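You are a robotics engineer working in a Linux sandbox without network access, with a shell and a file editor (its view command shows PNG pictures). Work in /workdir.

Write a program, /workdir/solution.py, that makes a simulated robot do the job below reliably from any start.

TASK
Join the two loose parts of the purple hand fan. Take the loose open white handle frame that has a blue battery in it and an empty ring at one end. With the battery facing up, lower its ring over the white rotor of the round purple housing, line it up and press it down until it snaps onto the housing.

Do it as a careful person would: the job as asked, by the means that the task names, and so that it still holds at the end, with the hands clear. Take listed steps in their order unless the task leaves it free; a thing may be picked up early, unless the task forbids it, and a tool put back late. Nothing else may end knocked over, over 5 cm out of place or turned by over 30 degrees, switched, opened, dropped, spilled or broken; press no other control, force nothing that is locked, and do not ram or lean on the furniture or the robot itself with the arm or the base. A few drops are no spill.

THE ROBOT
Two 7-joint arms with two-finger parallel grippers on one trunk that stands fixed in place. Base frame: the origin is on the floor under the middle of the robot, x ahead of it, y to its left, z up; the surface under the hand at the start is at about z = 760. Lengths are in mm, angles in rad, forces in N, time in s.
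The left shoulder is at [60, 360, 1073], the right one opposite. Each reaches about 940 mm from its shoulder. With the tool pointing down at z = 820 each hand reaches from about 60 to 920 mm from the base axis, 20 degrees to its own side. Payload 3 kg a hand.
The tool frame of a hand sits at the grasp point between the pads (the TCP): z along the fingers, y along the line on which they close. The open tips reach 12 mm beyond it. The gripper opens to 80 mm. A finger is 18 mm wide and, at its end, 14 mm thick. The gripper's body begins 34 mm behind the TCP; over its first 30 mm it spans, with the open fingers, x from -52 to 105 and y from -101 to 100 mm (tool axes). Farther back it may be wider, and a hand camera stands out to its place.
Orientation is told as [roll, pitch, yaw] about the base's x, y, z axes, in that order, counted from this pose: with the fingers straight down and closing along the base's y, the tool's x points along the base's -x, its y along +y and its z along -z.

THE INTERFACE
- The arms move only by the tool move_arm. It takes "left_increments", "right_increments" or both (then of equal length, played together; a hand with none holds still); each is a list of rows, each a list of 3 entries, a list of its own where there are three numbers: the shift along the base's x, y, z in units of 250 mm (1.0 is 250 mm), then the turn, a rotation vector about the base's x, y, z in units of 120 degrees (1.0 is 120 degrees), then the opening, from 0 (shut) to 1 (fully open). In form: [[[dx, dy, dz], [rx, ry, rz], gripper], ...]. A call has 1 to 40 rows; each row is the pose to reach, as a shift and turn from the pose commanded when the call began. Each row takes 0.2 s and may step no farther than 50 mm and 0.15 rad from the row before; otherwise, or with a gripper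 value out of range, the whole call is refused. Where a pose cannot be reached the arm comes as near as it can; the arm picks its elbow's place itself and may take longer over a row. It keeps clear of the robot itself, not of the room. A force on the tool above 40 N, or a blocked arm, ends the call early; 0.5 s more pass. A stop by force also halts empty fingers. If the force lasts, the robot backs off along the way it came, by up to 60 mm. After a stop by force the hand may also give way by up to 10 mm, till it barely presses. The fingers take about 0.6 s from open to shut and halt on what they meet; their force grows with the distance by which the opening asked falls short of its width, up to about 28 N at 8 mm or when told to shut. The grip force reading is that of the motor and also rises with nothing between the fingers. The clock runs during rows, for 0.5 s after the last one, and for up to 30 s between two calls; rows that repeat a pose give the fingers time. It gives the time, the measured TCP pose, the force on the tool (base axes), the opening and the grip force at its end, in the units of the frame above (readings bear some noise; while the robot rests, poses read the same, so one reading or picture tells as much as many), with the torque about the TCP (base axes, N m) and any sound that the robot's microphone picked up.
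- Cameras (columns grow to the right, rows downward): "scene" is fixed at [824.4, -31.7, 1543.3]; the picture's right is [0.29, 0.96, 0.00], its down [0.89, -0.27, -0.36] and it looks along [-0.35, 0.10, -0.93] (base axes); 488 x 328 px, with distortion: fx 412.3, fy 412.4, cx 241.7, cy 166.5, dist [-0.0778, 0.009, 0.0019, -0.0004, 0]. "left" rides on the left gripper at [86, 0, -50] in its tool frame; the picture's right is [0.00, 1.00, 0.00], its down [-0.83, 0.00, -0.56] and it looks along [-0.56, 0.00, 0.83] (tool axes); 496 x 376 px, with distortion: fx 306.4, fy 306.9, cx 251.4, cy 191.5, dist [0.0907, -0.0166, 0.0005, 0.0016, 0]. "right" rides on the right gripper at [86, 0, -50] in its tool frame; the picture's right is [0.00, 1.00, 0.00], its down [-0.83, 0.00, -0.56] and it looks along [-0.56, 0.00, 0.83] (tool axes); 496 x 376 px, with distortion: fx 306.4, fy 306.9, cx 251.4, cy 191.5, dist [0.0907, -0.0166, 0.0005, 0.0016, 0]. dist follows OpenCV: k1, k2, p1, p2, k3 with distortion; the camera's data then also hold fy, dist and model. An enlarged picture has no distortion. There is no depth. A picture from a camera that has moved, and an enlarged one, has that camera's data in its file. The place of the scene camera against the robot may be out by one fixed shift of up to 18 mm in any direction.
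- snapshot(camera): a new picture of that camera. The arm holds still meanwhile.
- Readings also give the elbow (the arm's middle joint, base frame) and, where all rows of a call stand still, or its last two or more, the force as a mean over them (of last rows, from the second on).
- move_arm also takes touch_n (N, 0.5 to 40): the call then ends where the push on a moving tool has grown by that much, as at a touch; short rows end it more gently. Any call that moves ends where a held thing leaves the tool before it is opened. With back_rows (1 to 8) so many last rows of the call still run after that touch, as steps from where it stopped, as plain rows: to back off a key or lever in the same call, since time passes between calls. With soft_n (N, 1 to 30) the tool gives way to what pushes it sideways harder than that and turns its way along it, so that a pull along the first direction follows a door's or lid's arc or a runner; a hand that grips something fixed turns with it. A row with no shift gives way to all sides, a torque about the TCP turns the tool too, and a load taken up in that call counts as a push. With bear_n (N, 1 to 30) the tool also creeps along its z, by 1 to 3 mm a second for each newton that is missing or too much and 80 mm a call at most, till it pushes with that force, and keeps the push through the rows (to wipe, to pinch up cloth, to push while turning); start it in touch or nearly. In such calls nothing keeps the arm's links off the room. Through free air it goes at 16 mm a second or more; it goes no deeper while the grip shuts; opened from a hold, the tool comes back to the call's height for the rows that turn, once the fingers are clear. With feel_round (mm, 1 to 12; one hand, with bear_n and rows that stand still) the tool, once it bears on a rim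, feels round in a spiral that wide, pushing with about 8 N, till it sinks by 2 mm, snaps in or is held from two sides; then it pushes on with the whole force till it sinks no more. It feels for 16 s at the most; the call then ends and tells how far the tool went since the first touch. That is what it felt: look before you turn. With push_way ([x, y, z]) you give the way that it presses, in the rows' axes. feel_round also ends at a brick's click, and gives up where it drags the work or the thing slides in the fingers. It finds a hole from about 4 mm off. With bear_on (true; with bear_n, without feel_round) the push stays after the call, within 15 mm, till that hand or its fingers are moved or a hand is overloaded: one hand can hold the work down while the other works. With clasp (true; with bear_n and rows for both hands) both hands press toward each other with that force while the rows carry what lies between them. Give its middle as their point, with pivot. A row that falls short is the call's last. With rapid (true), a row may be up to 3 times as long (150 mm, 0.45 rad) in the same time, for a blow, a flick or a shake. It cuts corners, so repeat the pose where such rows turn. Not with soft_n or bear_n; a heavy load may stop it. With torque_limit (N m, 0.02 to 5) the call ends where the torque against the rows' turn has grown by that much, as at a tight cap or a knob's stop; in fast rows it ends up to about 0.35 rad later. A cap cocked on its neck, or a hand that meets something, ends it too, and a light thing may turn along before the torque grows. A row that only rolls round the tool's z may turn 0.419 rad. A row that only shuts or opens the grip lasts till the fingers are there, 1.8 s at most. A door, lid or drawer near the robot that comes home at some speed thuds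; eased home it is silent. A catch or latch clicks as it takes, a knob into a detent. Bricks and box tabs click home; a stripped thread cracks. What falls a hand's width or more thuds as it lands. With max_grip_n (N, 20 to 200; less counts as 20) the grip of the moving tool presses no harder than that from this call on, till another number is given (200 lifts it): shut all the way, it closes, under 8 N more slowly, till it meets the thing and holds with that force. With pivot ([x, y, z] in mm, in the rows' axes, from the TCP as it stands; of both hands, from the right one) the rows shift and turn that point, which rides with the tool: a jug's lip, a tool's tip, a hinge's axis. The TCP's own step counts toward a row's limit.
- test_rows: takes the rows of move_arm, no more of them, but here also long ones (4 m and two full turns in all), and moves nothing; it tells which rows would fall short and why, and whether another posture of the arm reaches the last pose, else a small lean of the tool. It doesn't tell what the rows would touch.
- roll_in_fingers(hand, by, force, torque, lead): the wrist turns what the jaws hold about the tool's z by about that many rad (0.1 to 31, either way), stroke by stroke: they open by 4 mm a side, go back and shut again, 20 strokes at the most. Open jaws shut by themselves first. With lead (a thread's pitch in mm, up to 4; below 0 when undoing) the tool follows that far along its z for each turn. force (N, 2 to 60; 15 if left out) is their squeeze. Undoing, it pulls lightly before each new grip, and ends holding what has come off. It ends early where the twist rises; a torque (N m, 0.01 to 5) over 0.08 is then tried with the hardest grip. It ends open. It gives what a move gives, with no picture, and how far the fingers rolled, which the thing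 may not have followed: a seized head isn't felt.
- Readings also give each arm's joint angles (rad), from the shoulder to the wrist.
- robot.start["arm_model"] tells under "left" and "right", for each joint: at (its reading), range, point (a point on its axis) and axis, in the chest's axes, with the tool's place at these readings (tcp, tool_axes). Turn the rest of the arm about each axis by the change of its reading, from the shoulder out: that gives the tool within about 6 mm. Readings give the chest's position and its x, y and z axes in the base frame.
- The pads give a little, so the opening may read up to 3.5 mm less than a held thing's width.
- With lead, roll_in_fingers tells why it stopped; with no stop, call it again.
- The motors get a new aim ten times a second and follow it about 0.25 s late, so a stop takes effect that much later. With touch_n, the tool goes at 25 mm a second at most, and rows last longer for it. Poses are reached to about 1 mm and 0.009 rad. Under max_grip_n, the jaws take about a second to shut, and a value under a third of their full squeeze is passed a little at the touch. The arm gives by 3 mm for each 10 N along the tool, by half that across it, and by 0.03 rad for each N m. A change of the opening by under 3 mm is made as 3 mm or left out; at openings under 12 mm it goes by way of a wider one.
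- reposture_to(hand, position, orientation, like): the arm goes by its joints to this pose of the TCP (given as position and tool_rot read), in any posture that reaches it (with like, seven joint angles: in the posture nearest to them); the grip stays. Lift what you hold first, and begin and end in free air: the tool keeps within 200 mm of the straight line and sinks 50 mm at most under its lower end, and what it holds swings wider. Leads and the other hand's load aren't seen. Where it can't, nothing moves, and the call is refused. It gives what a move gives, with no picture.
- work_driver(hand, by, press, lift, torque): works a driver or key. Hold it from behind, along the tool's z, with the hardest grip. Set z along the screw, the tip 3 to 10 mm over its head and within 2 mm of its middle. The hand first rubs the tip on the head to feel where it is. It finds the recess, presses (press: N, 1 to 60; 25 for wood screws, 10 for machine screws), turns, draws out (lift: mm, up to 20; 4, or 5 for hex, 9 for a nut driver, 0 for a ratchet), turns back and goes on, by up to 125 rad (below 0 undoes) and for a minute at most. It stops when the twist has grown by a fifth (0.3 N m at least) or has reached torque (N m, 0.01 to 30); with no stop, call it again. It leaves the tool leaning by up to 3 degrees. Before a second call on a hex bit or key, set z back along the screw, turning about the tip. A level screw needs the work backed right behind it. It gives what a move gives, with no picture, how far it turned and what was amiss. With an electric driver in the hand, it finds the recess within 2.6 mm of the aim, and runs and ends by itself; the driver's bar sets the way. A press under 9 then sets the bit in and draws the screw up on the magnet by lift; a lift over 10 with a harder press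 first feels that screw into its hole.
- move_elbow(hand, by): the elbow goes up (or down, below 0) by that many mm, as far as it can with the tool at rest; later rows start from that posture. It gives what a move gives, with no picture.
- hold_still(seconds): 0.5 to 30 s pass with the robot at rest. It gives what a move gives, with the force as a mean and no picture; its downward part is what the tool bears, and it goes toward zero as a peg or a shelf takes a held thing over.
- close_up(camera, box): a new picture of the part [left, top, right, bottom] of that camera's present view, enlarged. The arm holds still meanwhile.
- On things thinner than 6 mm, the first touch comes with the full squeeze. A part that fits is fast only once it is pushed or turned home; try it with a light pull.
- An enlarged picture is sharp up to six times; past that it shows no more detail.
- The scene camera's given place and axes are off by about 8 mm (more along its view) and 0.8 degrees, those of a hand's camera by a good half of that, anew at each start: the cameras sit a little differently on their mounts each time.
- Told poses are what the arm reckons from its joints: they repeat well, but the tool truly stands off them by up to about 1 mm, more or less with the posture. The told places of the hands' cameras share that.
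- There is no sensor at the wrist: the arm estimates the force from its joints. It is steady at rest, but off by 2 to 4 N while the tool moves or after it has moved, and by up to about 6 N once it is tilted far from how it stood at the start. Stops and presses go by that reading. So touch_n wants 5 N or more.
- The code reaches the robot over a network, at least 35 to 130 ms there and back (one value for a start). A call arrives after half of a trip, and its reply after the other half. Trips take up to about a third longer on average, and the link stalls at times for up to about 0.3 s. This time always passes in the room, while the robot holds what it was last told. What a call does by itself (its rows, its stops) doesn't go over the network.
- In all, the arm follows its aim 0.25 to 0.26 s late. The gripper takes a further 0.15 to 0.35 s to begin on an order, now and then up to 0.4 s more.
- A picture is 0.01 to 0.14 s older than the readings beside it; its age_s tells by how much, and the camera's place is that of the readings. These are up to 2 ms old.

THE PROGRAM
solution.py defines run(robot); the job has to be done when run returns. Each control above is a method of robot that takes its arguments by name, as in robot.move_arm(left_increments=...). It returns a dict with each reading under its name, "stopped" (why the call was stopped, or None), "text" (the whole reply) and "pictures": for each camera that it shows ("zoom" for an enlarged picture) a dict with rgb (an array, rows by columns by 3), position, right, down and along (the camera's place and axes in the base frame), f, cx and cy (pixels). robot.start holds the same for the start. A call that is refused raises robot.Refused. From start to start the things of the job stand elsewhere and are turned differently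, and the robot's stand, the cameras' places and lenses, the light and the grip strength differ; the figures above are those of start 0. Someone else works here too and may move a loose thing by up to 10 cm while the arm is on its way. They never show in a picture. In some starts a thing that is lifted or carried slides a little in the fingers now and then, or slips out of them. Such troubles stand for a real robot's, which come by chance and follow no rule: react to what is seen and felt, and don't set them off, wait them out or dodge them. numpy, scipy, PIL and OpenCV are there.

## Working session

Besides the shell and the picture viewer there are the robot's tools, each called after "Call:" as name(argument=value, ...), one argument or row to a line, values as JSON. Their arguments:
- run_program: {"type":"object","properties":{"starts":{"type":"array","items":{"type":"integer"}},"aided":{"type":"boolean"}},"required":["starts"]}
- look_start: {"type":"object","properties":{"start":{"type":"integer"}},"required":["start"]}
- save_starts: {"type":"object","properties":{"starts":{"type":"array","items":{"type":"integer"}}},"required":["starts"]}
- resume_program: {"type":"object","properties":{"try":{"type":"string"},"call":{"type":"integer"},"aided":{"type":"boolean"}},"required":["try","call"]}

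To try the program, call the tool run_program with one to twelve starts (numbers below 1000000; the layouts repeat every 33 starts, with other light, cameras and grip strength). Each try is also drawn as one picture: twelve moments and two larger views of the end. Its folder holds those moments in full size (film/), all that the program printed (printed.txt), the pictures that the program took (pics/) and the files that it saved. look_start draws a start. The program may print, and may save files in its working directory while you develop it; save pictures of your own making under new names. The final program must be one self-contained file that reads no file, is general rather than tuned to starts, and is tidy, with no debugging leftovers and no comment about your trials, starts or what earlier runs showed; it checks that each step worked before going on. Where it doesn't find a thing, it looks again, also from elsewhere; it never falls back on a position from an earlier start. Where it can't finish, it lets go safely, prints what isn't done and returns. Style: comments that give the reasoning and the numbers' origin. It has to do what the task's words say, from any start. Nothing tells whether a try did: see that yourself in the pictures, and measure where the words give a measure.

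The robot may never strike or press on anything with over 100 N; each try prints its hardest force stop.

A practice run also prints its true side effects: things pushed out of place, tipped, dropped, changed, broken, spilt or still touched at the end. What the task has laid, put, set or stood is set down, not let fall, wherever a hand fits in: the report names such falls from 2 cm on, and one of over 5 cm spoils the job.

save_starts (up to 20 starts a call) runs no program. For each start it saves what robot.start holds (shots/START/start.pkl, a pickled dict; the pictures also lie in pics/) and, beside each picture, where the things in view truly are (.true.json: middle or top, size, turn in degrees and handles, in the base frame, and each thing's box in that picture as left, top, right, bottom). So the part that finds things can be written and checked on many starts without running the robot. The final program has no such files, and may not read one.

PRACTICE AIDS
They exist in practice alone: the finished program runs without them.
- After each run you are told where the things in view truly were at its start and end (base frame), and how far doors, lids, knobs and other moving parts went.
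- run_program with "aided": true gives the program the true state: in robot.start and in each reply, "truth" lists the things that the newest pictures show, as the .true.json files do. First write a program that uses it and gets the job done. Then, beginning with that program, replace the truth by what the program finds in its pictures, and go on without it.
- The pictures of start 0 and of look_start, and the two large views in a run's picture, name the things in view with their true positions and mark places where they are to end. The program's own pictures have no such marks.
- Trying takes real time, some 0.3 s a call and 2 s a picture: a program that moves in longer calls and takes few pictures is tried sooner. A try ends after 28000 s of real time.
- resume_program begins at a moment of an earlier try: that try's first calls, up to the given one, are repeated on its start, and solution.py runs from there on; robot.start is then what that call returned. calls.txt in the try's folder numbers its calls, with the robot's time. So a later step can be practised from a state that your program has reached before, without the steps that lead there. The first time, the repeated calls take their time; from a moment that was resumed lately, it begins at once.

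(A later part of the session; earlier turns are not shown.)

View /workdir/runs/028_start27/film.png

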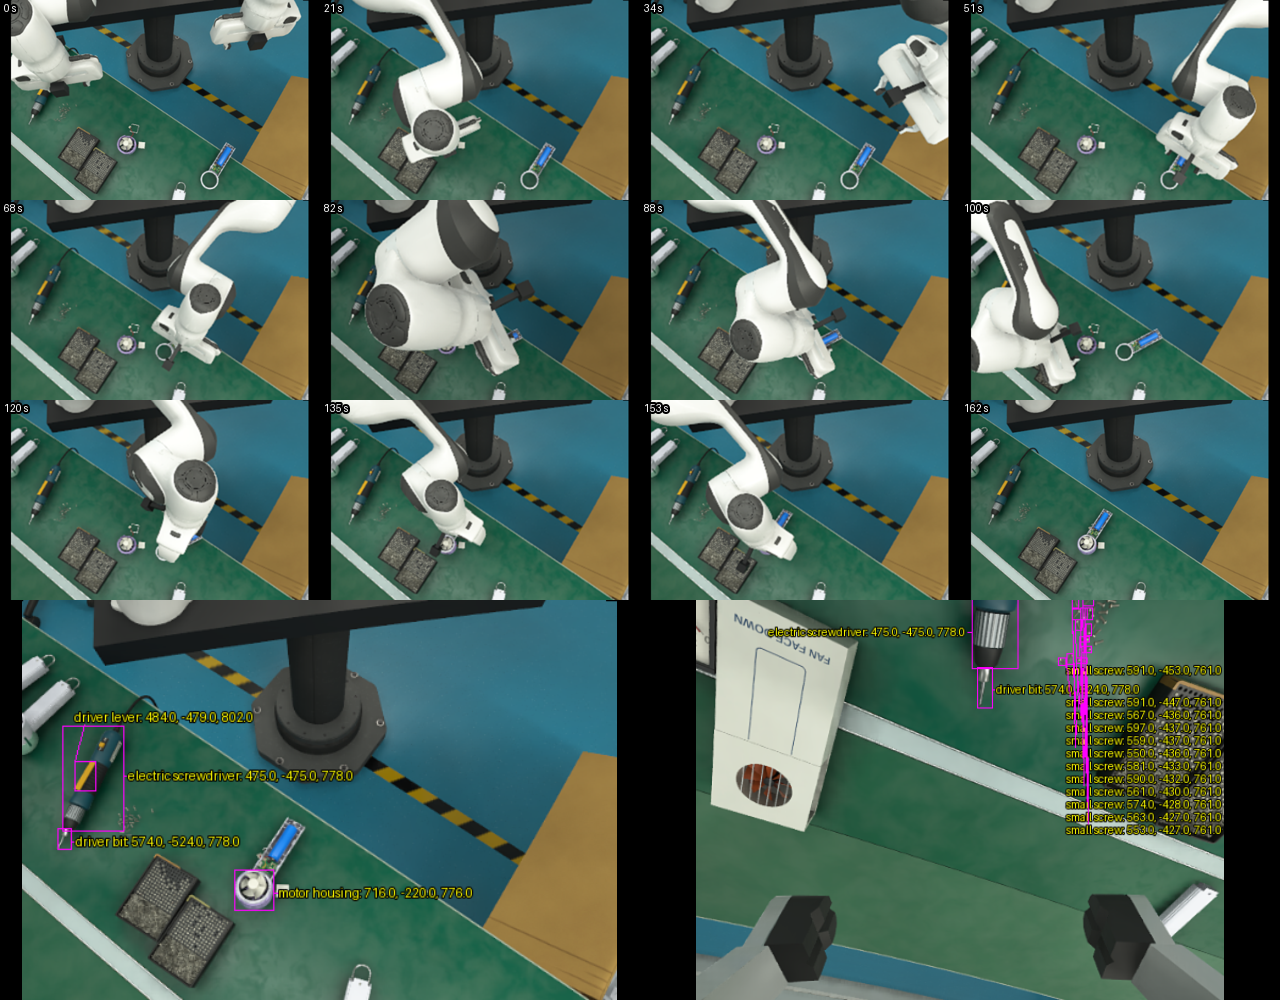

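Call:
run_program(
  starts=[66,67,68,69,70,71,72,73,74,75,76,77],
  aided=true,
)

```text
start 66: the program ran to its end; ended at 131 s after 58 calls; force stops 0; side effects: none; picture: runs/029_start66/film.png
truly, at the start (base frame, mm): motor housing middle [682.0, -66.0, 773.0], turned 59.0 degrees; square hanging loop middle [593.0, -262.0, 761.0], turned 159.0 degrees; fan rotor middle [682.0, -66.0, 793.0], turned to 0.0 degrees (shut 0.0, open 360.0); cooling plate middle [682.0, -111.0, 762.0], turned -7.0 degrees; motor lead middle [721.0, -80.0, 775.0]; screw tray middle [709.0, -396.0, 773.0], turned -131.0 degrees; screw tray middle [634.0, -443.0, 773.0], turned -129.0 degrees; round hanging loop middle [800.0, -147.0, 769.0], turned -115.0 degrees; motor plug middle [743.0, -74.0, 763.0], turned 47.0 degrees; battery cell middle [733.0, 3.0, 772.0], turned -135.0 degrees; fan button middle [755.0, -44.0, 768.0], slid to -0.0 (shut 0.0, open 1.0); handle frame middle [757.0, -22.0, 771.0], turned -135.0 degrees; rear shell middle [879.0, -185.0, 793.0], turned -115.0 degrees; handle frame middle [879.0, -185.0, 781.0], turned -115.0 degrees; fan rotor middle [924.0, -206.0, 796.0], turned to -0.0 degrees (shut 0.0, open 360.0); cooling plate middle [913.0, -170.0, 762.0], turned -153.0 degrees
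truly, at the end (base frame, mm): motor housing middle [671.0, -68.0, 776.0], turned 78.0 degrees; driver bit middle [504.0, -595.0, 778.0], turned to 0.0 degrees (shut 0.0, open 360.0); small screw middle [521.0, -524.0, 761.0], turned -149.0 degrees; small screw middle [521.0, -517.0, 761.0], turned 141.0 degrees; small screw middle [526.0, -507.0, 761.0], turned -124.0 degrees; small screw middle [519.0, -503.0, 761.0], turned 91.0 degrees; small screw middle [517.0, -492.0, 761.0], turned -94.0 degrees; screw tray middle [634.0, -443.0, 773.0], turned -129.0 degrees; electric screwdriver middle [405.0, -546.0, 778.0], turned -116.0 degrees; screw tray middle [709.0, -396.0, 773.0], turned -131.0 degrees; air speed tester middle [457.0, -821.0, 778.0], turned -135.0 degrees; rear shell middle [698.0, 587.0, 663.0], turned 135.0 degrees; rear shell middle [676.0, 635.0, 663.0], turned -45.0 degrees; square hanging loop middle [593.0, -262.0, 761.0], turned 159.0 degrees; rear shell middle [748.0, 563.0, 663.0], turned -45.0 degrees; rear shell middle [772.0, 516.0, 663.0], turned 135.0 degrees
truly, parts that move: fan rotor turns from 0 (shut) to 360 (open) degrees: 0 at the start, 0 to 0 on the way, 0 at the end; fan button slides from 0 (shut) to 1 (open) mm: -0 at the start, -0 to -0 on the way, -0 at the end; fan rotor turns from 0 (shut) to 360 (open) degrees: -0 at the start, -0 to -0 on the way, -0 at the end; fan rotor turns from 0 (shut) to 360 (open) degrees: 0 at the start, 0 to 0 on the way, -0 at the end; long carton flap turns from 0 (shut) to 180 (open) degrees: 215.6 at the start, 215.6 to 215.6 on the way, 215.6 at the end; driver bit turns from 0 (shut) to 360 (open) degrees: 0 at the start, 0 to 0 on the way, 0 at the end
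The frame is snapped onto the housing.

start 67: the program ran to its end; ended at 292 s after 150 calls; force stops 0; side effects: none; picture: runs/029_start67/film.png
truly, at the start (base frame, mm): motor housing middle [829.0, -251.0, 773.0], turned 176.0 degrees; square hanging loop middle [629.0, -226.0, 761.0], turned 159.0 degrees; screw tray middle [670.0, -408.0, 773.0], turned -129.0 degrees; screw tray middle [745.0, -360.0, 773.0], turned -131.0 degrees; small screw middle [552.0, -456.0, 761.0], turned -94.0 degrees; small screw middle [544.0, -457.0, 761.0], turned -67.0 degrees; small screw middle [554.0, -468.0, 761.0], turned 91.0 degrees; small screw middle [561.0, -472.0, 761.0], turned -124.0 degrees; small screw middle [545.0, -469.0, 761.0], turned 81.0 degrees; small screw middle [556.0, -482.0, 761.0], turned 141.0 degrees; fan rotor middle [829.0, -251.0, 793.0], turned to 0.0 degrees (shut 0.0, open 360.0); small screw middle [556.0, -489.0, 761.0], turned -149.0 degrees; motor lead middle [824.0, -210.0, 775.0]; motor plug middle [809.0, -194.0, 763.0], turned 164.0 degrees; battery cell middle [768.0, 38.0, 772.0], turned -135.0 degrees; handle frame middle [793.0, 14.0, 771.0], turned -135.0 degrees
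truly, at the end (base frame, mm): motor housing middle [825.0, -265.0, 776.0], turned -165.0 degrees; driver bit middle [539.0, -559.0, 778.0], turned to 0.0 degrees (shut 0.0, open 360.0); driver lever middle [448.0, -515.0, 802.0], turned to -0.0 degrees (shut 0.0, open 7.0); small screw middle [556.0, -489.0, 761.0], turned -149.0 degrees; small screw middle [556.0, -482.0, 761.0], turned 141.0 degrees; small screw middle [561.0, -472.0, 761.0], turned -124.0 degrees; small screw middle [554.0, -468.0, 761.0], turned 91.0 degrees; small screw middle [545.0, -469.0, 761.0], turned 81.0 degrees; small screw middle [552.0, -456.0, 761.0], turned -94.0 degrees; small screw middle [544.0, -457.0, 761.0], turned -67.0 degrees; electric screwdriver middle [440.0, -510.0, 778.0], turned -116.0 degrees; screw tray middle [670.0, -408.0, 773.0], turned -129.0 degrees; air speed tester middle [492.0, -786.0, 778.0], turned -135.0 degrees; vane wheel middle [560.0, -800.0, 783.0], turned to 0.0 degrees (shut 0.0, open 360.0); screw tray middle [745.0, -360.0, 773.0], turned -131.0 degrees; rear shell middle [734.0, 622.0, 663.0], turned 135.0 degrees
truly, parts that move: fan rotor turns from 0 (shut) to 360 (open) degrees: 0 at the start, 0 to 0.2 on the way, 0.2 at the end; fan rotor turns from 0 (shut) to 360 (open) degrees: 0 at the start, 0 to 0 on the way, 0 at the end; fan rotor turns from 0 (shut) to 360 (open) degrees: -0 at the start, -0 to -0 on the way, -0 at the end; fan button slides from 0 (shut) to 1 (open) mm: -0 at the start, -0 to -0 on the way, -0 at the end; long carton flap turns from 0 (shut) to 180 (open) degrees: 215.6 at the start, 215.6 to 215.6 on the way, 215.6 at the end; fan rotor turns from 0 (shut) to 360 (open) degrees: -0 at the start, -0 to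 -0 on the way, -0 at the end; fan rotor turns from 0 (shut) to 360 (open) degrees: 0.2 at the start, 0.2 to 0.2 on the way, 0.2 at the end; driver bit turns from 0 (shut) to 360 (open) degrees: 0 at the start, 0 to 0 on the way, 0 at the end
Trouble: the left arm was stopped: stopped in row 4 (left hand): the held thing left the tool; the commanded pose is now the measured one.
Trouble: the right arm was stopped: stopped in row 5 (right hand): the held thing left the tool; the commanded pose is now the measured one.
The frame is snapped onto the housing.

start 68: the program ran to its end; ended at 169 s after 80 calls; force stops 0; side effects: none; picture: runs/029_start68/film.png
truly, at the start (base frame, mm): motor housing middle [595.0, -324.0, 773.0], turned 68.0 degrees; direction slide middle [393.0, -487.0, 799.0], slid to 0.0 (shut 0.0, open 6.0); fan rotor middle [595.0, -324.0, 793.0], turned to 0.0 degrees (shut 0.0, open 360.0); driver lever middle [448.0, -514.0, 802.0], turned to -0.0 degrees (shut 0.0, open 7.0); electric screwdriver middle [440.0, -510.0, 778.0], turned -116.0 degrees; cooling plate middle [602.0, -370.0, 762.0], turned 2.0 degrees; motor lead middle [635.0, -332.0, 775.0]; motor plug middle [656.0, -322.0, 763.0], turned 56.0 degrees; square hanging loop middle [629.0, -226.0, 761.0], turned 159.0 degrees; driver bit middle [539.0, -559.0, 778.0], turned to 0.0 degrees (shut 0.0, open 360.0); screw tray middle [670.0, -408.0, 773.0], turned -129.0 degrees; rear shell middle [299.0, -615.0, 793.0], turned -131.0 degrees; screwdriver plug middle [558.0, -275.0, 660.0], turned -135.0 degrees; screw tray middle [745.0, -360.0, 773.0], turned -131.0 degrees
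truly, at the end (base frame, mm): motor housing middle [578.0, -325.0, 776.0], turned 118.0 degrees; driver bit middle [539.0, -559.0, 778.0], turned to 0.0 degrees (shut 0.0, open 360.0); driver lever middle [448.0, -514.0, 802.0], turned to -0.0 degrees (shut 0.0, open 7.0); small screw middle [556.0, -489.0, 761.0], turned -149.0 degrees; small screw middle [556.0, -482.0, 761.0], turned 141.0 degrees; small screw middle [562.0, -472.0, 761.0], turned -124.0 degrees; small screw middle [554.0, -468.0, 761.0], turned 91.0 degrees; small screw middle [545.0, -469.0, 761.0], turned 81.0 degrees; small screw middle [532.0, -471.0, 761.0], turned -166.0 degrees; small screw middle [538.0, -464.0, 761.0], turned -6.0 degrees; small screw middle [552.0, -456.0, 761.0], turned -94.0 degrees; small screw middle [544.0, -457.0, 761.0], turned -67.0 degrees; small screw middle [537.0, -458.0, 761.0], turned 142.0 degrees; small screw middle [536.0, -452.0, 761.0], turned 28.0 degrees; electric screwdriver middle [440.0, -510.0, 778.0], turned -116.0 degrees; screw tray middle [670.0, -408.0, 773.0], turned -129.0 degrees
truly, parts that move: direction slide slides from 0 (shut) to 6 (open) mm: 0 at the start, 0 to 0 on the way, 0 at the end; fan rotor turns from 0 (shut) to 360 (open) degrees: 0 at the start, -0.2 to 0.1 on the way, -0.2 at the end; driver lever turns from 0 (shut) to 7 (open) degrees: -0 at the start, -0 to -0 on the way, -0 at the end; driver bit turns from 0 (shut) to 360 (open) degrees: 0 at the start, 0 to 0 on the way, 0 at the end; long carton flap turns from 0 (shut) to 180 (open) degrees: 215.6 at the start, 215.6 to 215.6 on the way, 215.6 at the end; fan button slides from 0 (shut) to 1 (open) mm: -0 at the start, -0 to -0 on the way, -0 at the end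; fan rotor turns from 0 (shut) to 360 (open) degrees: -0 at the start, -0 to -0 on the way, -0 at the end; fan rotor turns from 0 (shut) to 360 (open) degrees: 0 at the start, 0 to 0 on the way, 0 at the end
The frame is snapped onto the housing.

start 69: the program ran to its end; ended at 242 s after 118 calls; force stops 0; side effects: none; picture: runs/029_start69/film.png
truly, at the start (base frame, mm): motor housing middle [780.0, -91.0, 773.0], turned 135.0 degrees; square hanging loop middle [664.0, -262.0, 761.0], turned 159.0 degrees; electric screwdriver middle [475.0, -546.0, 778.0], turned -116.0 degrees; screw tray middle [705.0, -443.0, 773.0], turned -129.0 degrees; screw tray middle [780.0, -396.0, 773.0], turned -131.0 degrees; fan rotor middle [780.0, -91.0, 793.0], turned to 0.0 degrees (shut 0.0, open 360.0); battery cell middle [803.0, 3.0, 772.0], turned -135.0 degrees; long carton flap middle [734.0, 336.0, 648.0], turned to 215.6 degrees (shut 0.0, open 180.0)
truly, at the end (base frame, mm): motor housing middle [780.0, -92.0, 776.0], turned 138.0 degrees; driver lever middle [484.0, -550.0, 802.0], turned to -0.0 degrees (shut 0.0, open 7.0); driver bit middle [574.0, -595.0, 778.0], turned to 0.0 degrees (shut 0.0, open 360.0); small screw middle [567.0, -507.0, 761.0], turned -166.0 degrees; small screw middle [559.0, -507.0, 761.0], turned 126.0 degrees; electric screwdriver middle [475.0, -546.0, 778.0], turned -116.0 degrees; small screw middle [574.0, -499.0, 761.0], turned -6.0 degrees; small screw middle [550.0, -507.0, 761.0], turned -162.0 degrees; small screw middle [562.0, -498.0, 761.0], turned 150.0 degrees; small screw middle [573.0, -494.0, 761.0], turned 142.0 degrees; small screw middle [562.0, -494.0, 761.0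], turned -23.0 degrees; small screw middle [553.0, -498.0, 761.0], turned 115.0 degrees; small screw middle [571.0, -487.0, 761.0], turned 28.0 degrees; small screw middle [559.0, -488.0, 761.0], turned 50.0 degrees; small screw middle [539.0, -494.0, 761.0], turned 36.0 degrees; small screw middle [560.0, -479.0, 761.0], turned -123.0 degrees
truly, parts that move: fan rotor turns from 0 (shut) to 360 (open) degrees: 0 at the start, -206.4 to 0 on the way, -206.4 at the end; long carton flap turns from 0 (shut) to 180 (open) degrees: 215.6 at the start, 215.6 to 215.6 on the way, 215.6 at the end; fan rotor turns from 0 (shut) to 360 (open) degrees: 0 at the start, 0 to 0 on the way, 0 at the end; fan rotor turns from 0 (shut) to 360 (open) degrees: -0 at the start, -0 to -0 on the way, -0 at the end; fan button slides from 0 (shut) to 1 (open) mm: -0 at the start, -0 to -0 on the way, -0 at the end; outer carton flap turns from 0 (shut) to 180 (open) degrees: 213.6 at the start, 213.6 to 213.6 on the way, 213.6 at the end; fan rotor turns from 0 (shut) to 360 (open) degrees: -206.4 at the start, -206.6 to -206.4 on the way, -206.6 at the end; fan rotor turns from 0 (shut) to 360 (open) degrees: -206.4 at the start, -206.4 to -206.4 on the way, -206.4 at the end
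Trouble: the left arm was stopped: stopped in row 19 (left hand): the held thing left the tool; the commanded pose is now the measured one.
Trouble: the right arm was stopped: stopped in row 8 (right hand): the held thing left the tool; the commanded pose is now the measured one.
The frame is snapped onto the housing.

start 70: the program ran to its end; ended at 147 s after 66 calls; force stops 0; side effects: none; picture: runs/029_start70/film.png
truly, at the start (base frame, mm): motor housing middle [735.0, -70.0, 773.0], turned -91.0 degrees; square hanging loop middle [629.0, -226.0, 761.0], turned 159.0 degrees; small screw middle [515.0, -414.0, 761.0], turned 16.0 degrees; motor plug middle [678.0, -93.0, 763.0], turned -103.0 degrees; motor lead middle [694.0, -76.0, 775.0]; fan rotor middle [735.0, -70.0, 793.0], turned to 0.0 degrees (shut 0.0, open 360.0); screw tray middle [670.0, -408.0, 773.0], turned -129.0 degrees; screw tray middle [745.0, -360.0, 773.0], turned -131.0 degrees; cooling plate middle [712.0, -30.0, 762.0], turned -157.0 degrees; battery cell middle [768.0, 38.0, 772.0], turned -135.0 degrees; round hanging loop middle [835.0, -112.0, 769.0], turned -115.0 degrees; long carton flap middle [699.0, 371.0, 648.0], turned to 215.6 degrees (shut 0.0, open 180.0); handle frame middle [793.0, 14.0, 771.0], turned -135.0 degrees; outer carton flap middle [707.0, 369.0, 622.0], turned to 213.6 degrees (shut 0.0, open 180.0); handle frame middle [914.0, -149.0, 781.0], turned -115.0 degrees
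truly, at the end (base frame, mm): motor housing middle [745.0, -64.0, 776.0], turned -76.0 degrees; driver bit middle [539.0, -559.0, 778.0], turned to 0.0 degrees (shut 0.0, open 360.0); driver lever middle [448.0, -514.0, 802.0], turned to -0.0 degrees (shut 0.0, open 7.0); small screw middle [556.0, -489.0, 761.0], turned -149.0 degrees; small screw middle [556.0, -482.0, 761.0], turned 141.0 degrees; small screw middle [562.0, -472.0, 761.0], turned -124.0 degrees; small screw middle [554.0, -468.0, 761.0], turned 91.0 degrees; small screw middle [545.0, -469.0, 761.0], turned 81.0 degrees; small screw middle [532.0, -471.0, 761.0], turned -166.0 degrees; small screw middle [538.0, -464.0, 761.0], turned -6.0 degrees; small screw middle [552.0, -456.0, 761.0], turned -94.0 degrees; small screw middle [544.0, -457.0, 761.0], turned -67.0 degrees; small screw middle [537.0, -458.0, 761.0], turned 142.0 degrees; electric screwdriver middle [440.0, -510.0, 778.0], turned -116.0 degrees; screw tray middle [670.0, -408.0, 773.0], turned -129.0 degrees; air speed tester middle [492.0, -786.0, 778.0], turned -135.0 degrees
truly, parts that move: fan rotor turns from 0 (shut) to 360 (open) degrees: 0 at the start, 0 to 1.7 on the way, 1.7 at the end; long carton flap turns from 0 (shut) to 180 (open) degrees: 215.6 at the start, 215.6 to 215.6 on the way, 215.6 at the end; outer carton flap turns from 0 (shut) to 180 (open) degrees: 213.6 at the start, 213.6 to 213.6 on the way, 213.6 at the end; fan rotor turns from 0 (shut) to 360 (open) degrees: 0 at the start, 0 to 0 on the way, -0 at the end; fan rotor turns from 0 (shut) to 360 (open) degrees: -0 at the start, -0 to -0 on the way, -0 at the end; fan button slides from 0 (shut) to 1 (open) mm: -0 at the start, -0 to -0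 on the way, -0 at the end; fan rotor turns from 0 (shut) to 360 (open) degrees: -0 at the start, -0 to 0.1 on the way, 0 at the end; fan rotor turns from 0 (shut) to 360 (open) degrees: 0 at the start, 0 to 0 on the way, 0 at the end
The frame is snapped onto the housing.

start 71: the program ran to its end; ended at 140 s after 62 calls; force stops 0; side effects: none; picture: runs/029_start71/film.png
truly, at the start (base frame, mm): motor housing middle [690.0, -170.0, 773.0], turned 32.0 degrees; square hanging loop middle [664.0, -262.0, 761.0], turned 159.0 degrees; small screw middle [550.0, -450.0, 761.0], turned 16.0 degrees; cooling plate middle [669.0, -210.0, 762.0], turned -34.0 degrees; fan rotor middle [690.0, -170.0, 793.0], turned to 0.0 degrees (shut 0.0, open 360.0); screw tray middle [705.0, -443.0, 773.0], turned -129.0 degrees; small screw middle [557.0, -473.0, 761.0], turned 36.0 degrees; small screw middle [565.0, -477.0, 761.0], turned -109.0 degrees; small screw middle [560.0, -479.0, 761.0], turned -123.0 degrees; motor lead middle [718.0, -200.0, 775.0]; small screw middle [571.0, -487.0, 761.0], turned 28.0 degrees; small screw middle [566.0, -487.0, 761.0], turned 71.0 degrees; small screw middle [541.0, -480.0, 761.0], turned -159.0 degrees; small screw middle [559.0, -488.0, 761.0], turned 50.0 degrees; small screw middle [588.0, -492.0, 761.0], turned -94.0 degrees; small screw middle [553.0, -486.0, 761.0], turned -118.0 degrees
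truly, at the end (base frame, mm): motor housing middle [691.0, -171.0, 776.0], turned 33.0 degrees; driver lever middle [484.0, -550.0, 802.0], turned to -0.0 degrees (shut 0.0, open 7.0); driver bit middle [574.0, -595.0, 778.0], turned to 0.0 degrees (shut 0.0, open 360.0); small screw middle [567.0, -507.0, 761.0], turned -166.0 degrees; small screw middle [559.0, -507.0, 761.0], turned 126.0 degrees; small screw middle [581.0, -504.0, 761.0], turned 81.0 degrees; electric screwdriver middle [475.0, -546.0, 778.0], turned -116.0 degrees; small screw middle [550.0, -507.0, 761.0], turned -162.0 degrees; small screw middle [561.0, -501.0, 761.0], turned -26.0 degrees; small screw middle [563.0, -498.0, 761.0], turned 150.0 degrees; small screw middle [562.0, -494.0, 761.0], turned -23.0 degrees; small screw middle [553.0, -497.0, 761.0], turned 115.0 degrees; small screw middle [571.0, -487.0, 761.0], turned 28.0 degrees; small screw middle [559.0, -488.0, 761.0], turned 50.0 degrees; small screw middle [566.0, -487.0, 761.0], turned 71.0 degrees; small screw middle [540.0, -494.0, 761.0], turned 36.0 degrees
truly, parts that move: fan rotor turns from 0 (shut) to 360 (open) degrees: 0 at the start, 0 to 0.1 on the way, 0.1 at the end; fan rotor turns from 0 (shut) to 360 (open) degrees: 0 at the start, 0 to 0 on the way, 0 at the end; fan button slides from 0 (shut) to 1 (open) mm: -0 at the start, -0 to -0 on the way, -0 at the end; fan rotor turns from 0 (shut) to 360 (open) degrees: -0 at the start, -0 to -0 on the way, -0 at the end; long carton flap turns from 0 (shut) to 180 (open) degrees: 215.6 at the start, 215.6 to 215.6 on the way, 215.6 at the end; outer carton flap turns from 0 (shut) to 180 (open) degrees: 213.6 at the start, 213.6 to 213.6 on the way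, 213.6 at the end; fan rotor turns from 0 (shut) to 360 (open) degrees: 0 at the start, 0 to 0 on the way, 0 at the end; fan rotor turns from 0 (shut) to 360 (open) degrees: 0.1 at the start, 0.1 to 0.1 on the way, 0.1 at the end
The frame is snapped onto the housing.

start 72: the program ran to its end; ended at 109 s after 58 calls; force stops 0; side effects: none; picture: runs/029_start72/film.png
truly, at the start (base frame, mm): motor housing middle [723.0, -104.0, 773.0], turned 73.0 degrees; square hanging loop middle [593.0, -262.0, 761.0], turned 159.0 degrees; small screw middle [479.0, -450.0, 761.0], turned 16.0 degrees; small screw middle [486.0, -473.0, 761.0], turned 36.0 degrees; small screw middle [494.0, -477.0, 761.0], turned -109.0 degrees; small screw middle [490.0, -479.0, 761.0], turned -123.0 degrees; small screw middle [470.0, -480.0, 761.0], turned -159.0 degrees; small screw middle [495.0, -487.0, 761.0], turned 71.0 degrees; screw tray middle [634.0, -443.0, 773.0], turned -129.0 degrees; small screw middle [500.0, -487.0, 761.0], turned 28.0 degrees; small screw middle [482.0, -486.0, 761.0], turned -118.0 degrees; small screw middle [488.0, -488.0, 761.0], turned 50.0 degrees; long carton flap middle [664.0, 336.0, 648.0], turned to 215.6 degrees (shut 0.0, open 180.0); small screw middle [491.0, -494.0, 761.0], turned -23.0 degrees; small screw middle [469.0, -494.0, 761.0], turned 36.0 degrees; small screw middle [483.0, -497.0, 761.0], turned 115.0 degrees
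truly, at the end (base frame, mm): motor housing middle [713.0, -111.0, 776.0], turned 104.0 degrees; driver bit middle [504.0, -595.0, 778.0], turned to 0.0 degrees (shut 0.0, open 360.0); small screw middle [521.0, -524.0, 761.0], turned -149.0 degrees; small screw middle [521.0, -517.0, 761.0], turned 141.0 degrees; small screw middle [526.0, -507.0, 761.0], turned -124.0 degrees; driver lever middle [413.0, -550.0, 802.0], turned to -0.0 degrees (shut 0.0, open 7.0); screw tray middle [634.0, -443.0, 773.0], turned -129.0 degrees; electric screwdriver middle [405.0, -546.0, 778.0], turned -116.0 degrees; screw tray middle [709.0, -396.0, 773.0], turned -131.0 degrees; air speed tester middle [457.0, -821.0, 778.0], turned -135.0 degrees; rear shell middle [698.0, 587.0, 663.0], turned 135.0 degrees; square hanging loop middle [593.0, -262.0, 761.0], turned 159.0 degrees; rear shell middle [772.0, 516.0, 663.0], turned 135.0 degrees; rear shell middle [748.0, 563.0, 663.0], turned -45.0 degrees; rear shell middle [822.0, 493.0, 663.0], turned -44.0 degrees; long carton flap middle [664.0, 336.0, 648.0], turned to 215.6 degrees (shut 0.0, open 180.0)
truly, parts that move: long carton flap turns from 0 (shut) to 180 (open) degrees: 215.6 at the start, 215.6 to 215.6 on the way, 215.6 at the end; fan rotor turns from 0 (shut) to 360 (open) degrees: 0 at the start, 0 to 0 on the way, 0 at the end; fan button slides from 0 (shut) to 1 (open) mm: -0 at the start, -0 to -0 on the way, -0 at the end; fan rotor turns from 0 (shut) to 360 (open) degrees: -0 at the start, -0 to -0 on the way, -0 at the end; fan rotor turns from 0 (shut) to 360 (open) degrees: -0 at the start, -0 to 0.2 on the way, 0.1 at the end; fan rotor turns from 0 (shut) to 360 (open) degrees: 0.1 at the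 start, 0.1 to 0.1 on the way, 0.1 at the end; driver bit turns from 0 (shut) to 360 (open) degrees: 0 at the start, 0 to 0 on the way, 0 at the end; driver lever turns from 0 (shut) to 7 (open) degrees: -0 at the start, -0 to -0 on the way, -0 at the end
The frame is snapped onto the housing.

start 73: the program ran to its end; ended at 282 s after 137 calls; force stops 0; side effects: none; picture: runs/029_start73/film.png
truly, at the start (base frame, mm): motor housing middle [572.0, -194.0, 773.0], turned -41.0 degrees; fan rotor middle [572.0, -194.0, 793.0], turned to -0.0 degrees (shut 0.0, open 360.0); motor lead middle [551.0, -230.0, 775.0]; cooling plate middle [527.0, -186.0, 762.0], turned -107.0 degrees; motor plug middle [554.0, -253.0, 763.0], turned -53.0 degrees; square hanging loop middle [629.0, -226.0, 761.0], turned 159.0 degrees; battery cell middle [768.0, 38.0, 772.0], turned -135.0 degrees; small screw middle [515.0, -414.0, 761.0], turned 16.0 degrees; handle frame middle [793.0, 14.0, 771.0], turned -135.0 degrees; small screw middle [505.0, -445.0, 761.0], turned -159.0 degrees; small screw middle [529.0, -442.0, 761.0], turned -109.0 degrees; small screw middle [525.0, -444.0, 761.0], turned -123.0 degrees; small screw middle [518.0, -451.0, 761.0], turned -118.0 degrees; small screw middle [530.0, -451.0, 761.0], turned 71.0 degrees; small screw middle [523.0, -453.0, 761.0], turned 50.0 degrees; small screw middle [504.0, -459.0, 761.0], turned 36.0 degrees
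truly, at the end (base frame, mm): motor housing middle [569.0, -181.0, 776.0], turned -9.0 degrees; driver bit middle [539.0, -559.0, 778.0], turned to 0.0 degrees (shut 0.0, open 360.0); driver lever middle [448.0, -514.0, 802.0], turned to -0.0 degrees (shut 0.0, open 7.0); small screw middle [556.0, -489.0, 761.0], turned -149.0 degrees; small screw middle [556.0, -482.0, 761.0], turned 141.0 degrees; small screw middle [562.0, -472.0, 761.0], turned -124.0 degrees; small screw middle [554.0, -468.0, 761.0], turned 91.0 degrees; small screw middle [545.0, -469.0, 761.0], turned 81.0 degrees; small screw middle [538.0, -464.0, 761.0], turned -6.0 degrees; small screw middle [552.0, -456.0, 761.0], turned -94.0 degrees; small screw middle [544.0, -457.0, 761.0], turned -67.0 degrees; electric screwdriver middle [440.0, -510.0, 778.0], turned -116.0 degrees; screw tray middle [670.0, -408.0, 773.0], turned -129.0 degrees; air speed tester middle [492.0, -786.0, 778.0], turned -135.0 degrees; vane wheel middle [560.0, -800.0, 783.0], turned to 0.0 degrees (shut 0.0, open 360.0); rear shell middle [299.0, -615.0, 793.0], turned -131.0 degrees
truly, parts that move: fan rotor turns from 0 (shut) to 360 (open) degrees: -0 at the start, -0.2 to 0.1 on the way, -0.2 at the end; driver lever turns from 0 (shut) to 7 (open) degrees: -0 at the start, -0 to -0 on the way, -0 at the end; direction slide slides from 0 (shut) to 6 (open) mm: 0 at the start, 0 to 0 on the way, 0 at the end; driver bit turns from 0 (shut) to 360 (open) degrees: 0 at the start, 0 to 0 on the way, 0 at the end; long carton flap turns from 0 (shut) to 180 (open) degrees: 215.6 at the start, 215.6 to 215.6 on the way, 215.6 at the end; fan rotor turns from 0 (shut) to 360 (open) degrees: -0 at the start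, -0 to -0 on the way, -0 at the end; fan rotor turns from 0 (shut) to 360 (open) degrees: -0 at the start, -0 to -0 on the way, -0 at the end; vane wheel turns from 0 (shut) to 360 (open) degrees: 0 at the start, 0 to 0 on the way, 0 at the end
Trouble: the left arm was stopped: stopped in row 8 (left hand): the held thing left the tool; the commanded pose is now the measured one.
Trouble: the right arm was stopped: stopped in row 6 (right hand): the held thing left the tool; the commanded pose is now the measured one.
The frame is snapped onto the housing.

start 74: the program ran to its end; ended at 148 s after 67 calls; force stops 0; side effects: none; picture: runs/029_start74/film.png
truly, at the start (base frame, mm): motor housing middle [844.0, -276.0, 773.0], turned -110.0 degrees; small screw middle [515.0, -414.0, 761.0], turned 16.0 degrees; small screw middle [521.0, -438.0, 761.0], turned 36.0 degrees; small screw middle [529.0, -442.0, 761.0], turned -109.0 degrees; small screw middle [525.0, -444.0, 761.0], turned -123.0 degrees; small screw middle [530.0, -451.0, 761.0], turned 71.0 degrees; small screw middle [536.0, -452.0, 761.0], turned 28.0 degrees; small screw middle [505.0, -445.0, 761.0], turned -159.0 degrees; small screw middle [523.0, -453.0, 761.0], turned 50.0 degrees; small screw middle [518.0, -451.0, 761.0], turned -118.0 degrees; small screw middle [537.0, -458.0, 761.0], turned 142.0 degrees; small screw middle [544.0, -457.0, 761.0], turned -67.0 degrees; small screw middle [527.0, -458.0, 761.0], turned -23.0 degrees; small screw middle [552.0, -456.0, 761.0], turned -94.0 degrees; small screw middle [527.0, -463.0, 761.0], turned 150.0 degrees; small screw middle [518.0, -462.0, 761.0], turned 115.0 degrees
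truly, at the end (base frame, mm): motor housing middle [845.0, -276.0, 776.0], turned -111.0 degrees; driver bit middle [539.0, -559.0, 778.0], turned to 0.0 degrees (shut 0.0, open 360.0); driver lever middle [448.0, -514.0, 802.0], turned to -0.0 degrees (shut 0.0, open 7.0); small screw middle [556.0, -489.0, 761.0], turned -149.0 degrees; small screw middle [556.0, -482.0, 761.0], turned 141.0 degrees; small screw middle [562.0, -472.0, 761.0], turned -124.0 degrees; small screw middle [554.0, -468.0, 761.0], turned 91.0 degrees; small screw middle [545.0, -469.0, 761.0], turned 81.0 degrees; small screw middle [532.0, -471.0, 761.0], turned -166.0 degrees; small screw middle [538.0, -464.0, 761.0], turned -6.0 degrees; small screw middle [552.0, -456.0, 761.0], turned -94.0 degrees; small screw middle [544.0, -457.0, 761.0], turned -67.0 degrees; small screw middle [537.0, -458.0, 761.0], turned 142.0 degrees; small screw middle [536.0, -452.0, 761.0], turned 28.0 degrees; electric screwdriver middle [440.0, -510.0, 778.0], turned -116.0 degrees; screw tray middle [670.0, -408.0, 773.0], turned -129.0 degrees
truly, parts that move: fan rotor turns from 0 (shut) to 360 (open) degrees: 0 at the start, 0 to 0 on the way, 0 at the end; fan rotor turns from 0 (shut) to 360 (open) degrees: -0 at the start, -0 to -0 on the way, -0 at the end; fan button slides from 0 (shut) to 1 (open) mm: -0 at the start, -0 to -0 on the way, -0 at the end; long carton flap turns from 0 (shut) to 180 (open) degrees: 215.6 at the start, 215.6 to 215.6 on the way, 215.6 at the end; driver bit turns from 0 (shut) to 360 (open) degrees: 0 at the start, 0 to 0 on the way, 0 at the end; driver lever turns from 0 (shut) to 7 (open) degrees: -0 at the start, -0 to -0 on the way, -0 at the end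; fan rotor turns from 0 (shut) to 360 (open) degrees: 0 at the start, 0 to 1 on the way, 1 at the end
The frame is snapped onto the housing.

start 75: the program ran to its end; ended at 169 s after 105 calls; force stops 0; side effects: none; picture: runs/029_start75/film.png
truly, at the start (base frame, mm): motor housing middle [752.0, -226.0, 773.0], turned -175.0 degrees; square hanging loop middle [593.0, -262.0, 761.0], turned 159.0 degrees; small screw middle [585.0, -431.0, 780.0], turned -77.0 degrees; small screw middle [582.0, -442.0, 780.0], turned -49.0 degrees; fan rotor middle [752.0, -226.0, 793.0], turned to 0.0 degrees (shut 0.0, open 360.0); screw tray middle [709.0, -396.0, 773.0], turned -131.0 degrees; screw tray middle [634.0, -443.0, 773.0], turned -129.0 degrees; motor lead middle [742.0, -187.0, 775.0]; motor plug middle [724.0, -172.0, 763.0], turned 172.0 degrees; cooling plate middle [790.0, -200.0, 762.0], turned 119.0 degrees; battery cell middle [733.0, 3.0, 772.0], turned -135.0 degrees; handle frame middle [757.0, -22.0, 771.0], turned -135.0 degrees; round hanging loop middle [800.0, -148.0, 769.0], turned -115.0 degrees; fan button middle [755.0, -44.0, 768.0], slid to -0.0 (shut 0.0, open 1.0); handle frame middle [879.0, -185.0, 781.0], turned -115.0 degrees; rear shell middle [879.0, -185.0, 793.0], turned -115.0 degrees
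truly, at the end (base frame, mm): motor housing middle [753.0, -224.0, 776.0], turned -176.0 degrees; driver bit middle [503.0, -595.0, 778.0], turned to 0.0 degrees (shut 0.0, open 360.0); small screw middle [521.0, -524.0, 761.0], turned -149.0 degrees; small screw middle [521.0, -517.0, 761.0], turned 141.0 degrees; small screw middle [526.0, -507.0, 761.0], turned -124.0 degrees; driver lever middle [413.0, -550.0, 802.0], turned to -0.0 degrees (shut 0.0, open 7.0); screw tray middle [634.0, -443.0, 773.0], turned -129.0 degrees; electric screwdriver middle [405.0, -546.0, 778.0], turned -116.0 degrees; screw tray middle [709.0, -396.0, 773.0], turned -131.0 degrees; air speed tester middle [456.0, -821.0, 778.0], turned -135.0 degrees; square hanging loop middle [593.0, -262.0, 761.0], turned 159.0 degrees; rear shell middle [772.0, 516.0, 663.0], turned 135.0 degrees; fan rotor middle [752.0, -222.0, 796.0], turned to -0.3 degrees (shut 0.0, open 360.0); rear shell middle [822.0, 493.0, 663.0], turned -45.0 degrees; long carton flap middle [664.0, 336.0, 648.0], turned to 215.6 degrees (shut 0.0, open 180.0)
truly, parts that move: fan rotor turns from 0 (shut) to 360 (open) degrees: 0 at the start, -0.3 to 0 on the way, -0.3 at the end; fan button slides from 0 (shut) to 1 (open) mm: -0 at the start, -0 to -0 on the way, -0 at the end; fan rotor turns from 0 (shut) to 360 (open) degrees: 0 at the start, 0 to 0 on the way, 0 at the end; fan rotor turns from 0 (shut) to 360 (open) degrees: -0 at the start, -0 to -0 on the way, 0 at the end; fan rotor turns from 0 (shut) to 360 (open) degrees: 0 at the start, 0 to 0 on the way, 0 at the end; fan rotor turns from 0 (shut) to 360 (open) degrees: -0.5 at the start, -0.5 to -0.2 on the way, -0.3 at the end; fan rotor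 turns from 0 (shut) to 360 (open) degrees: -0.3 at the start, -0.3 to -0.3 on the way, -0.3 at the end; long carton flap turns from 0 (shut) to 180 (open) degrees: 215.6 at the start, 215.6 to 215.6 on the way, 215.6 at the end
Trouble: the right arm was stopped: stopped in row 6 (right hand): the held thing left the tool; the commanded pose is now the measured one.
Trouble: the right arm was stopped: stopped in row 5 (right hand): the held thing left the tool; the commanded pose is now the measured one.
The frame is snapped onto the housing.

start 76: the program ran to its end; ended at 110 s after 50 calls; force stops 0; side effects: none; picture: runs/029_start76/film.png
truly, at the start (base frame, mm): motor housing middle [650.0, -162.0, 773.0], turned -43.0 degrees; motor lead middle [628.0, -196.0, 775.0]; fan rotor middle [650.0, -162.0, 793.0], turned to 0.0 degrees (shut 0.0, open 360.0); motor plug middle [628.0, -220.0, 763.0], turned -57.0 degrees; square hanging loop middle [629.0, -226.0, 761.0], turned 159.0 degrees; cooling plate middle [605.0, -152.0, 762.0], turned -109.0 degrees; small screw middle [515.0, -414.0, 761.0], turned 16.0 degrees; small screw middle [521.0, -438.0, 761.0], turned 36.0 degrees; small screw middle [529.0, -442.0, 761.0], turned -109.0 degrees; small screw middle [525.0, -444.0, 761.0], turned -123.0 degrees; small screw middle [505.0, -445.0, 761.0], turned -159.0 degrees; small screw middle [530.0, -451.0, 761.0], turned 71.0 degrees; small screw middle [536.0, -452.0, 761.0], turned 28.0 degrees; small screw middle [518.0, -451.0, 761.0], turned -118.0 degrees; small screw middle [523.0, -453.0, 761.0], turned 50.0 degrees; screw tray middle [670.0, -408.0, 773.0], turned -129.0 degrees
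truly, at the end (base frame, mm): motor housing middle [651.0, -163.0, 776.0], turned -45.0 degrees; driver bit middle [539.0, -559.0, 778.0], turned to 0.0 degrees (shut 0.0, open 360.0); driver lever middle [448.0, -514.0, 802.0], turned to -0.0 degrees (shut 0.0, open 7.0); small screw middle [556.0, -489.0, 761.0], turned -149.0 degrees; small screw middle [556.0, -482.0, 761.0], turned 141.0 degrees; small screw middle [562.0, -472.0, 761.0], turned -124.0 degrees; small screw middle [554.0, -468.0, 761.0], turned 91.0 degrees; small screw middle [545.0, -469.0, 761.0], turned 81.0 degrees; small screw middle [532.0, -471.0, 761.0], turned -166.0 degrees; small screw middle [538.0, -464.0, 761.0], turned -6.0 degrees; small screw middle [552.0, -456.0, 761.0], turned -94.0 degrees; small screw middle [544.0, -457.0, 761.0], turned -67.0 degrees; small screw middle [537.0, -458.0, 761.0], turned 142.0 degrees; small screw middle [536.0, -452.0, 761.0], turned 28.0 degrees; electric screwdriver middle [440.0, -510.0, 778.0], turned -116.0 degrees; screw tray middle [670.0, -408.0, 773.0], turned -129.0 degrees
truly, parts that move: fan rotor turns from 0 (shut) to 360 (open) degrees: 0 at the start, 0 to 0.5 on the way, 0.5 at the end; fan rotor turns from 0 (shut) to 360 (open) degrees: 0 at the start, 0 to 0 on the way, 0 at the end; fan button slides from 0 (shut) to 1 (open) mm: -0 at the start, -0 to -0 on the way, -0 at the end; fan rotor turns from 0 (shut) to 360 (open) degrees: -0 at the start, -0 to -0 on the way, -0 at the end; driver bit turns from 0 (shut) to 360 (open) degrees: 0 at the start, 0 to 0 on the way, 0 at the end; driver lever turns from 0 (shut) to 7 (open) degrees: -0 at the start, -0 to -0 on the way, -0 at the end; vane wheel turns from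 0 (shut) to 360 (open) degrees: 0 at the start, 0 to 0 on the way, 0 at the end; long carton flap turns from 0 (shut) to 180 (open) degrees: 215.6 at the start, 215.6 to 215.6 on the way, 215.6 at the end
The frame is snapped onto the housing.

start 77: the program ran to its end; ended at 141 s after 63 calls; force stops 0; side effects: none; picture: runs/029_start77/film.png
truly, at the start (base frame, mm): motor housing middle [646.0, -333.0, 773.0], turned 130.0 degrees; battery cell middle [803.0, 3.0, 772.0], turned -135.0 degrees; fan rotor middle [646.0, -333.0, 793.0], turned to 0.0 degrees (shut 0.0, open 360.0); handle frame middle [828.0, -22.0, 771.0], turned -135.0 degrees; fan button middle [826.0, -44.0, 768.0], slid to -0.0 (shut 0.0, open 1.0); driver lever middle [484.0, -550.0, 802.0], turned to -0.0 degrees (shut 0.0, open 7.0); motor lead middle [672.0, -299.0, 778.0]; electric screwdriver middle [475.0, -546.0, 778.0], turned -116.0 degrees; cooling plate middle [689.0, -348.0, 762.0], turned 64.0 degrees; motor plug middle [677.0, -284.0, 764.0], turned 102.0 degrees; square hanging loop middle [664.0, -262.0, 761.0], turned 159.0 degrees; screw tray middle [705.0, -443.0, 773.0], turned -129.0 degrees; driver bit middle [574.0, -595.0, 778.0], turned to 0.0 degrees (shut 0.0, open 360.0); screw tray middle [780.0, -396.0, 773.0], turned -131.0 degrees; round hanging loop middle [871.0, -148.0, 769.0], turned -115.0 degrees; long carton flap middle [734.0, 336.0, 648.0], turned to 215.6 degrees (shut 0.0, open 180.0)
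truly, at the end (base frame, mm): motor housing middle [647.0, -333.0, 776.0], turned 129.0 degrees; driver lever middle [484.0, -550.0, 802.0], turned to -0.0 degrees (shut 0.0, open 7.0); driver bit middle [574.0, -595.0, 778.0], turned to 0.0 degrees (shut 0.0, open 360.0); small screw middle [591.0, -524.0, 761.0], turned -149.0 degrees; small screw middle [567.0, -507.0, 761.0], turned -166.0 degrees; small screw middle [559.0, -507.0, 761.0], turned 126.0 degrees; small screw middle [581.0, -504.0, 761.0], turned 81.0 degrees; electric screwdriver middle [475.0, -546.0, 778.0], turned -116.0 degrees; small screw middle [590.0, -503.0, 761.0], turned 91.0 degrees; small screw middle [550.0, -507.0, 761.0], turned -162.0 degrees; small screw middle [561.0, -501.0, 761.0], turned -26.0 degrees; small screw middle [574.0, -499.0, 761.0], turned -6.0 degrees; small screw middle [562.0, -498.0, 761.0], turned 150.0 degrees; small screw middle [579.0, -493.0, 761.0], turned -67.0 degrees; small screw middle [573.0, -494.0, 761.0], turned 142.0 degrees; small screw middle [562.0, -494.0, 761.0], turned -23.0 degrees
truly, parts that move: fan rotor turns from 0 (shut) to 360 (open) degrees: 0 at the start, -0.1 to 0.1 on the way, 0.1 at the end; fan button slides from 0 (shut) to 1 (open) mm: -0 at the start, -0 to -0 on the way, -0 at the end; driver lever turns from 0 (shut) to 7 (open) degrees: -0 at the start, -0 to -0 on the way, -0 at the end; driver bit turns from 0 (shut) to 360 (open) degrees: 0 at the start, 0 to 0 on the way, 0 at the end; long carton flap turns from 0 (shut) to 180 (open) degrees: 215.6 at the start, 215.6 to 215.6 on the way, 215.6 at the end; fan rotor turns from 0 (shut) to 360 (open) degrees: 0 at the start, 0 to 0 on the way, 0 at the end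; fan rotor turns from 0 (shut) to 360 (open) degrees: -0 at the start, -0 to -0 on the way, -0 at the end; direction slide slides from 0 (shut) to 6 (open) mm: 0 at the start, 0 to 0 on the way, 0 at the end
The frame is snapped onto the housing.
```

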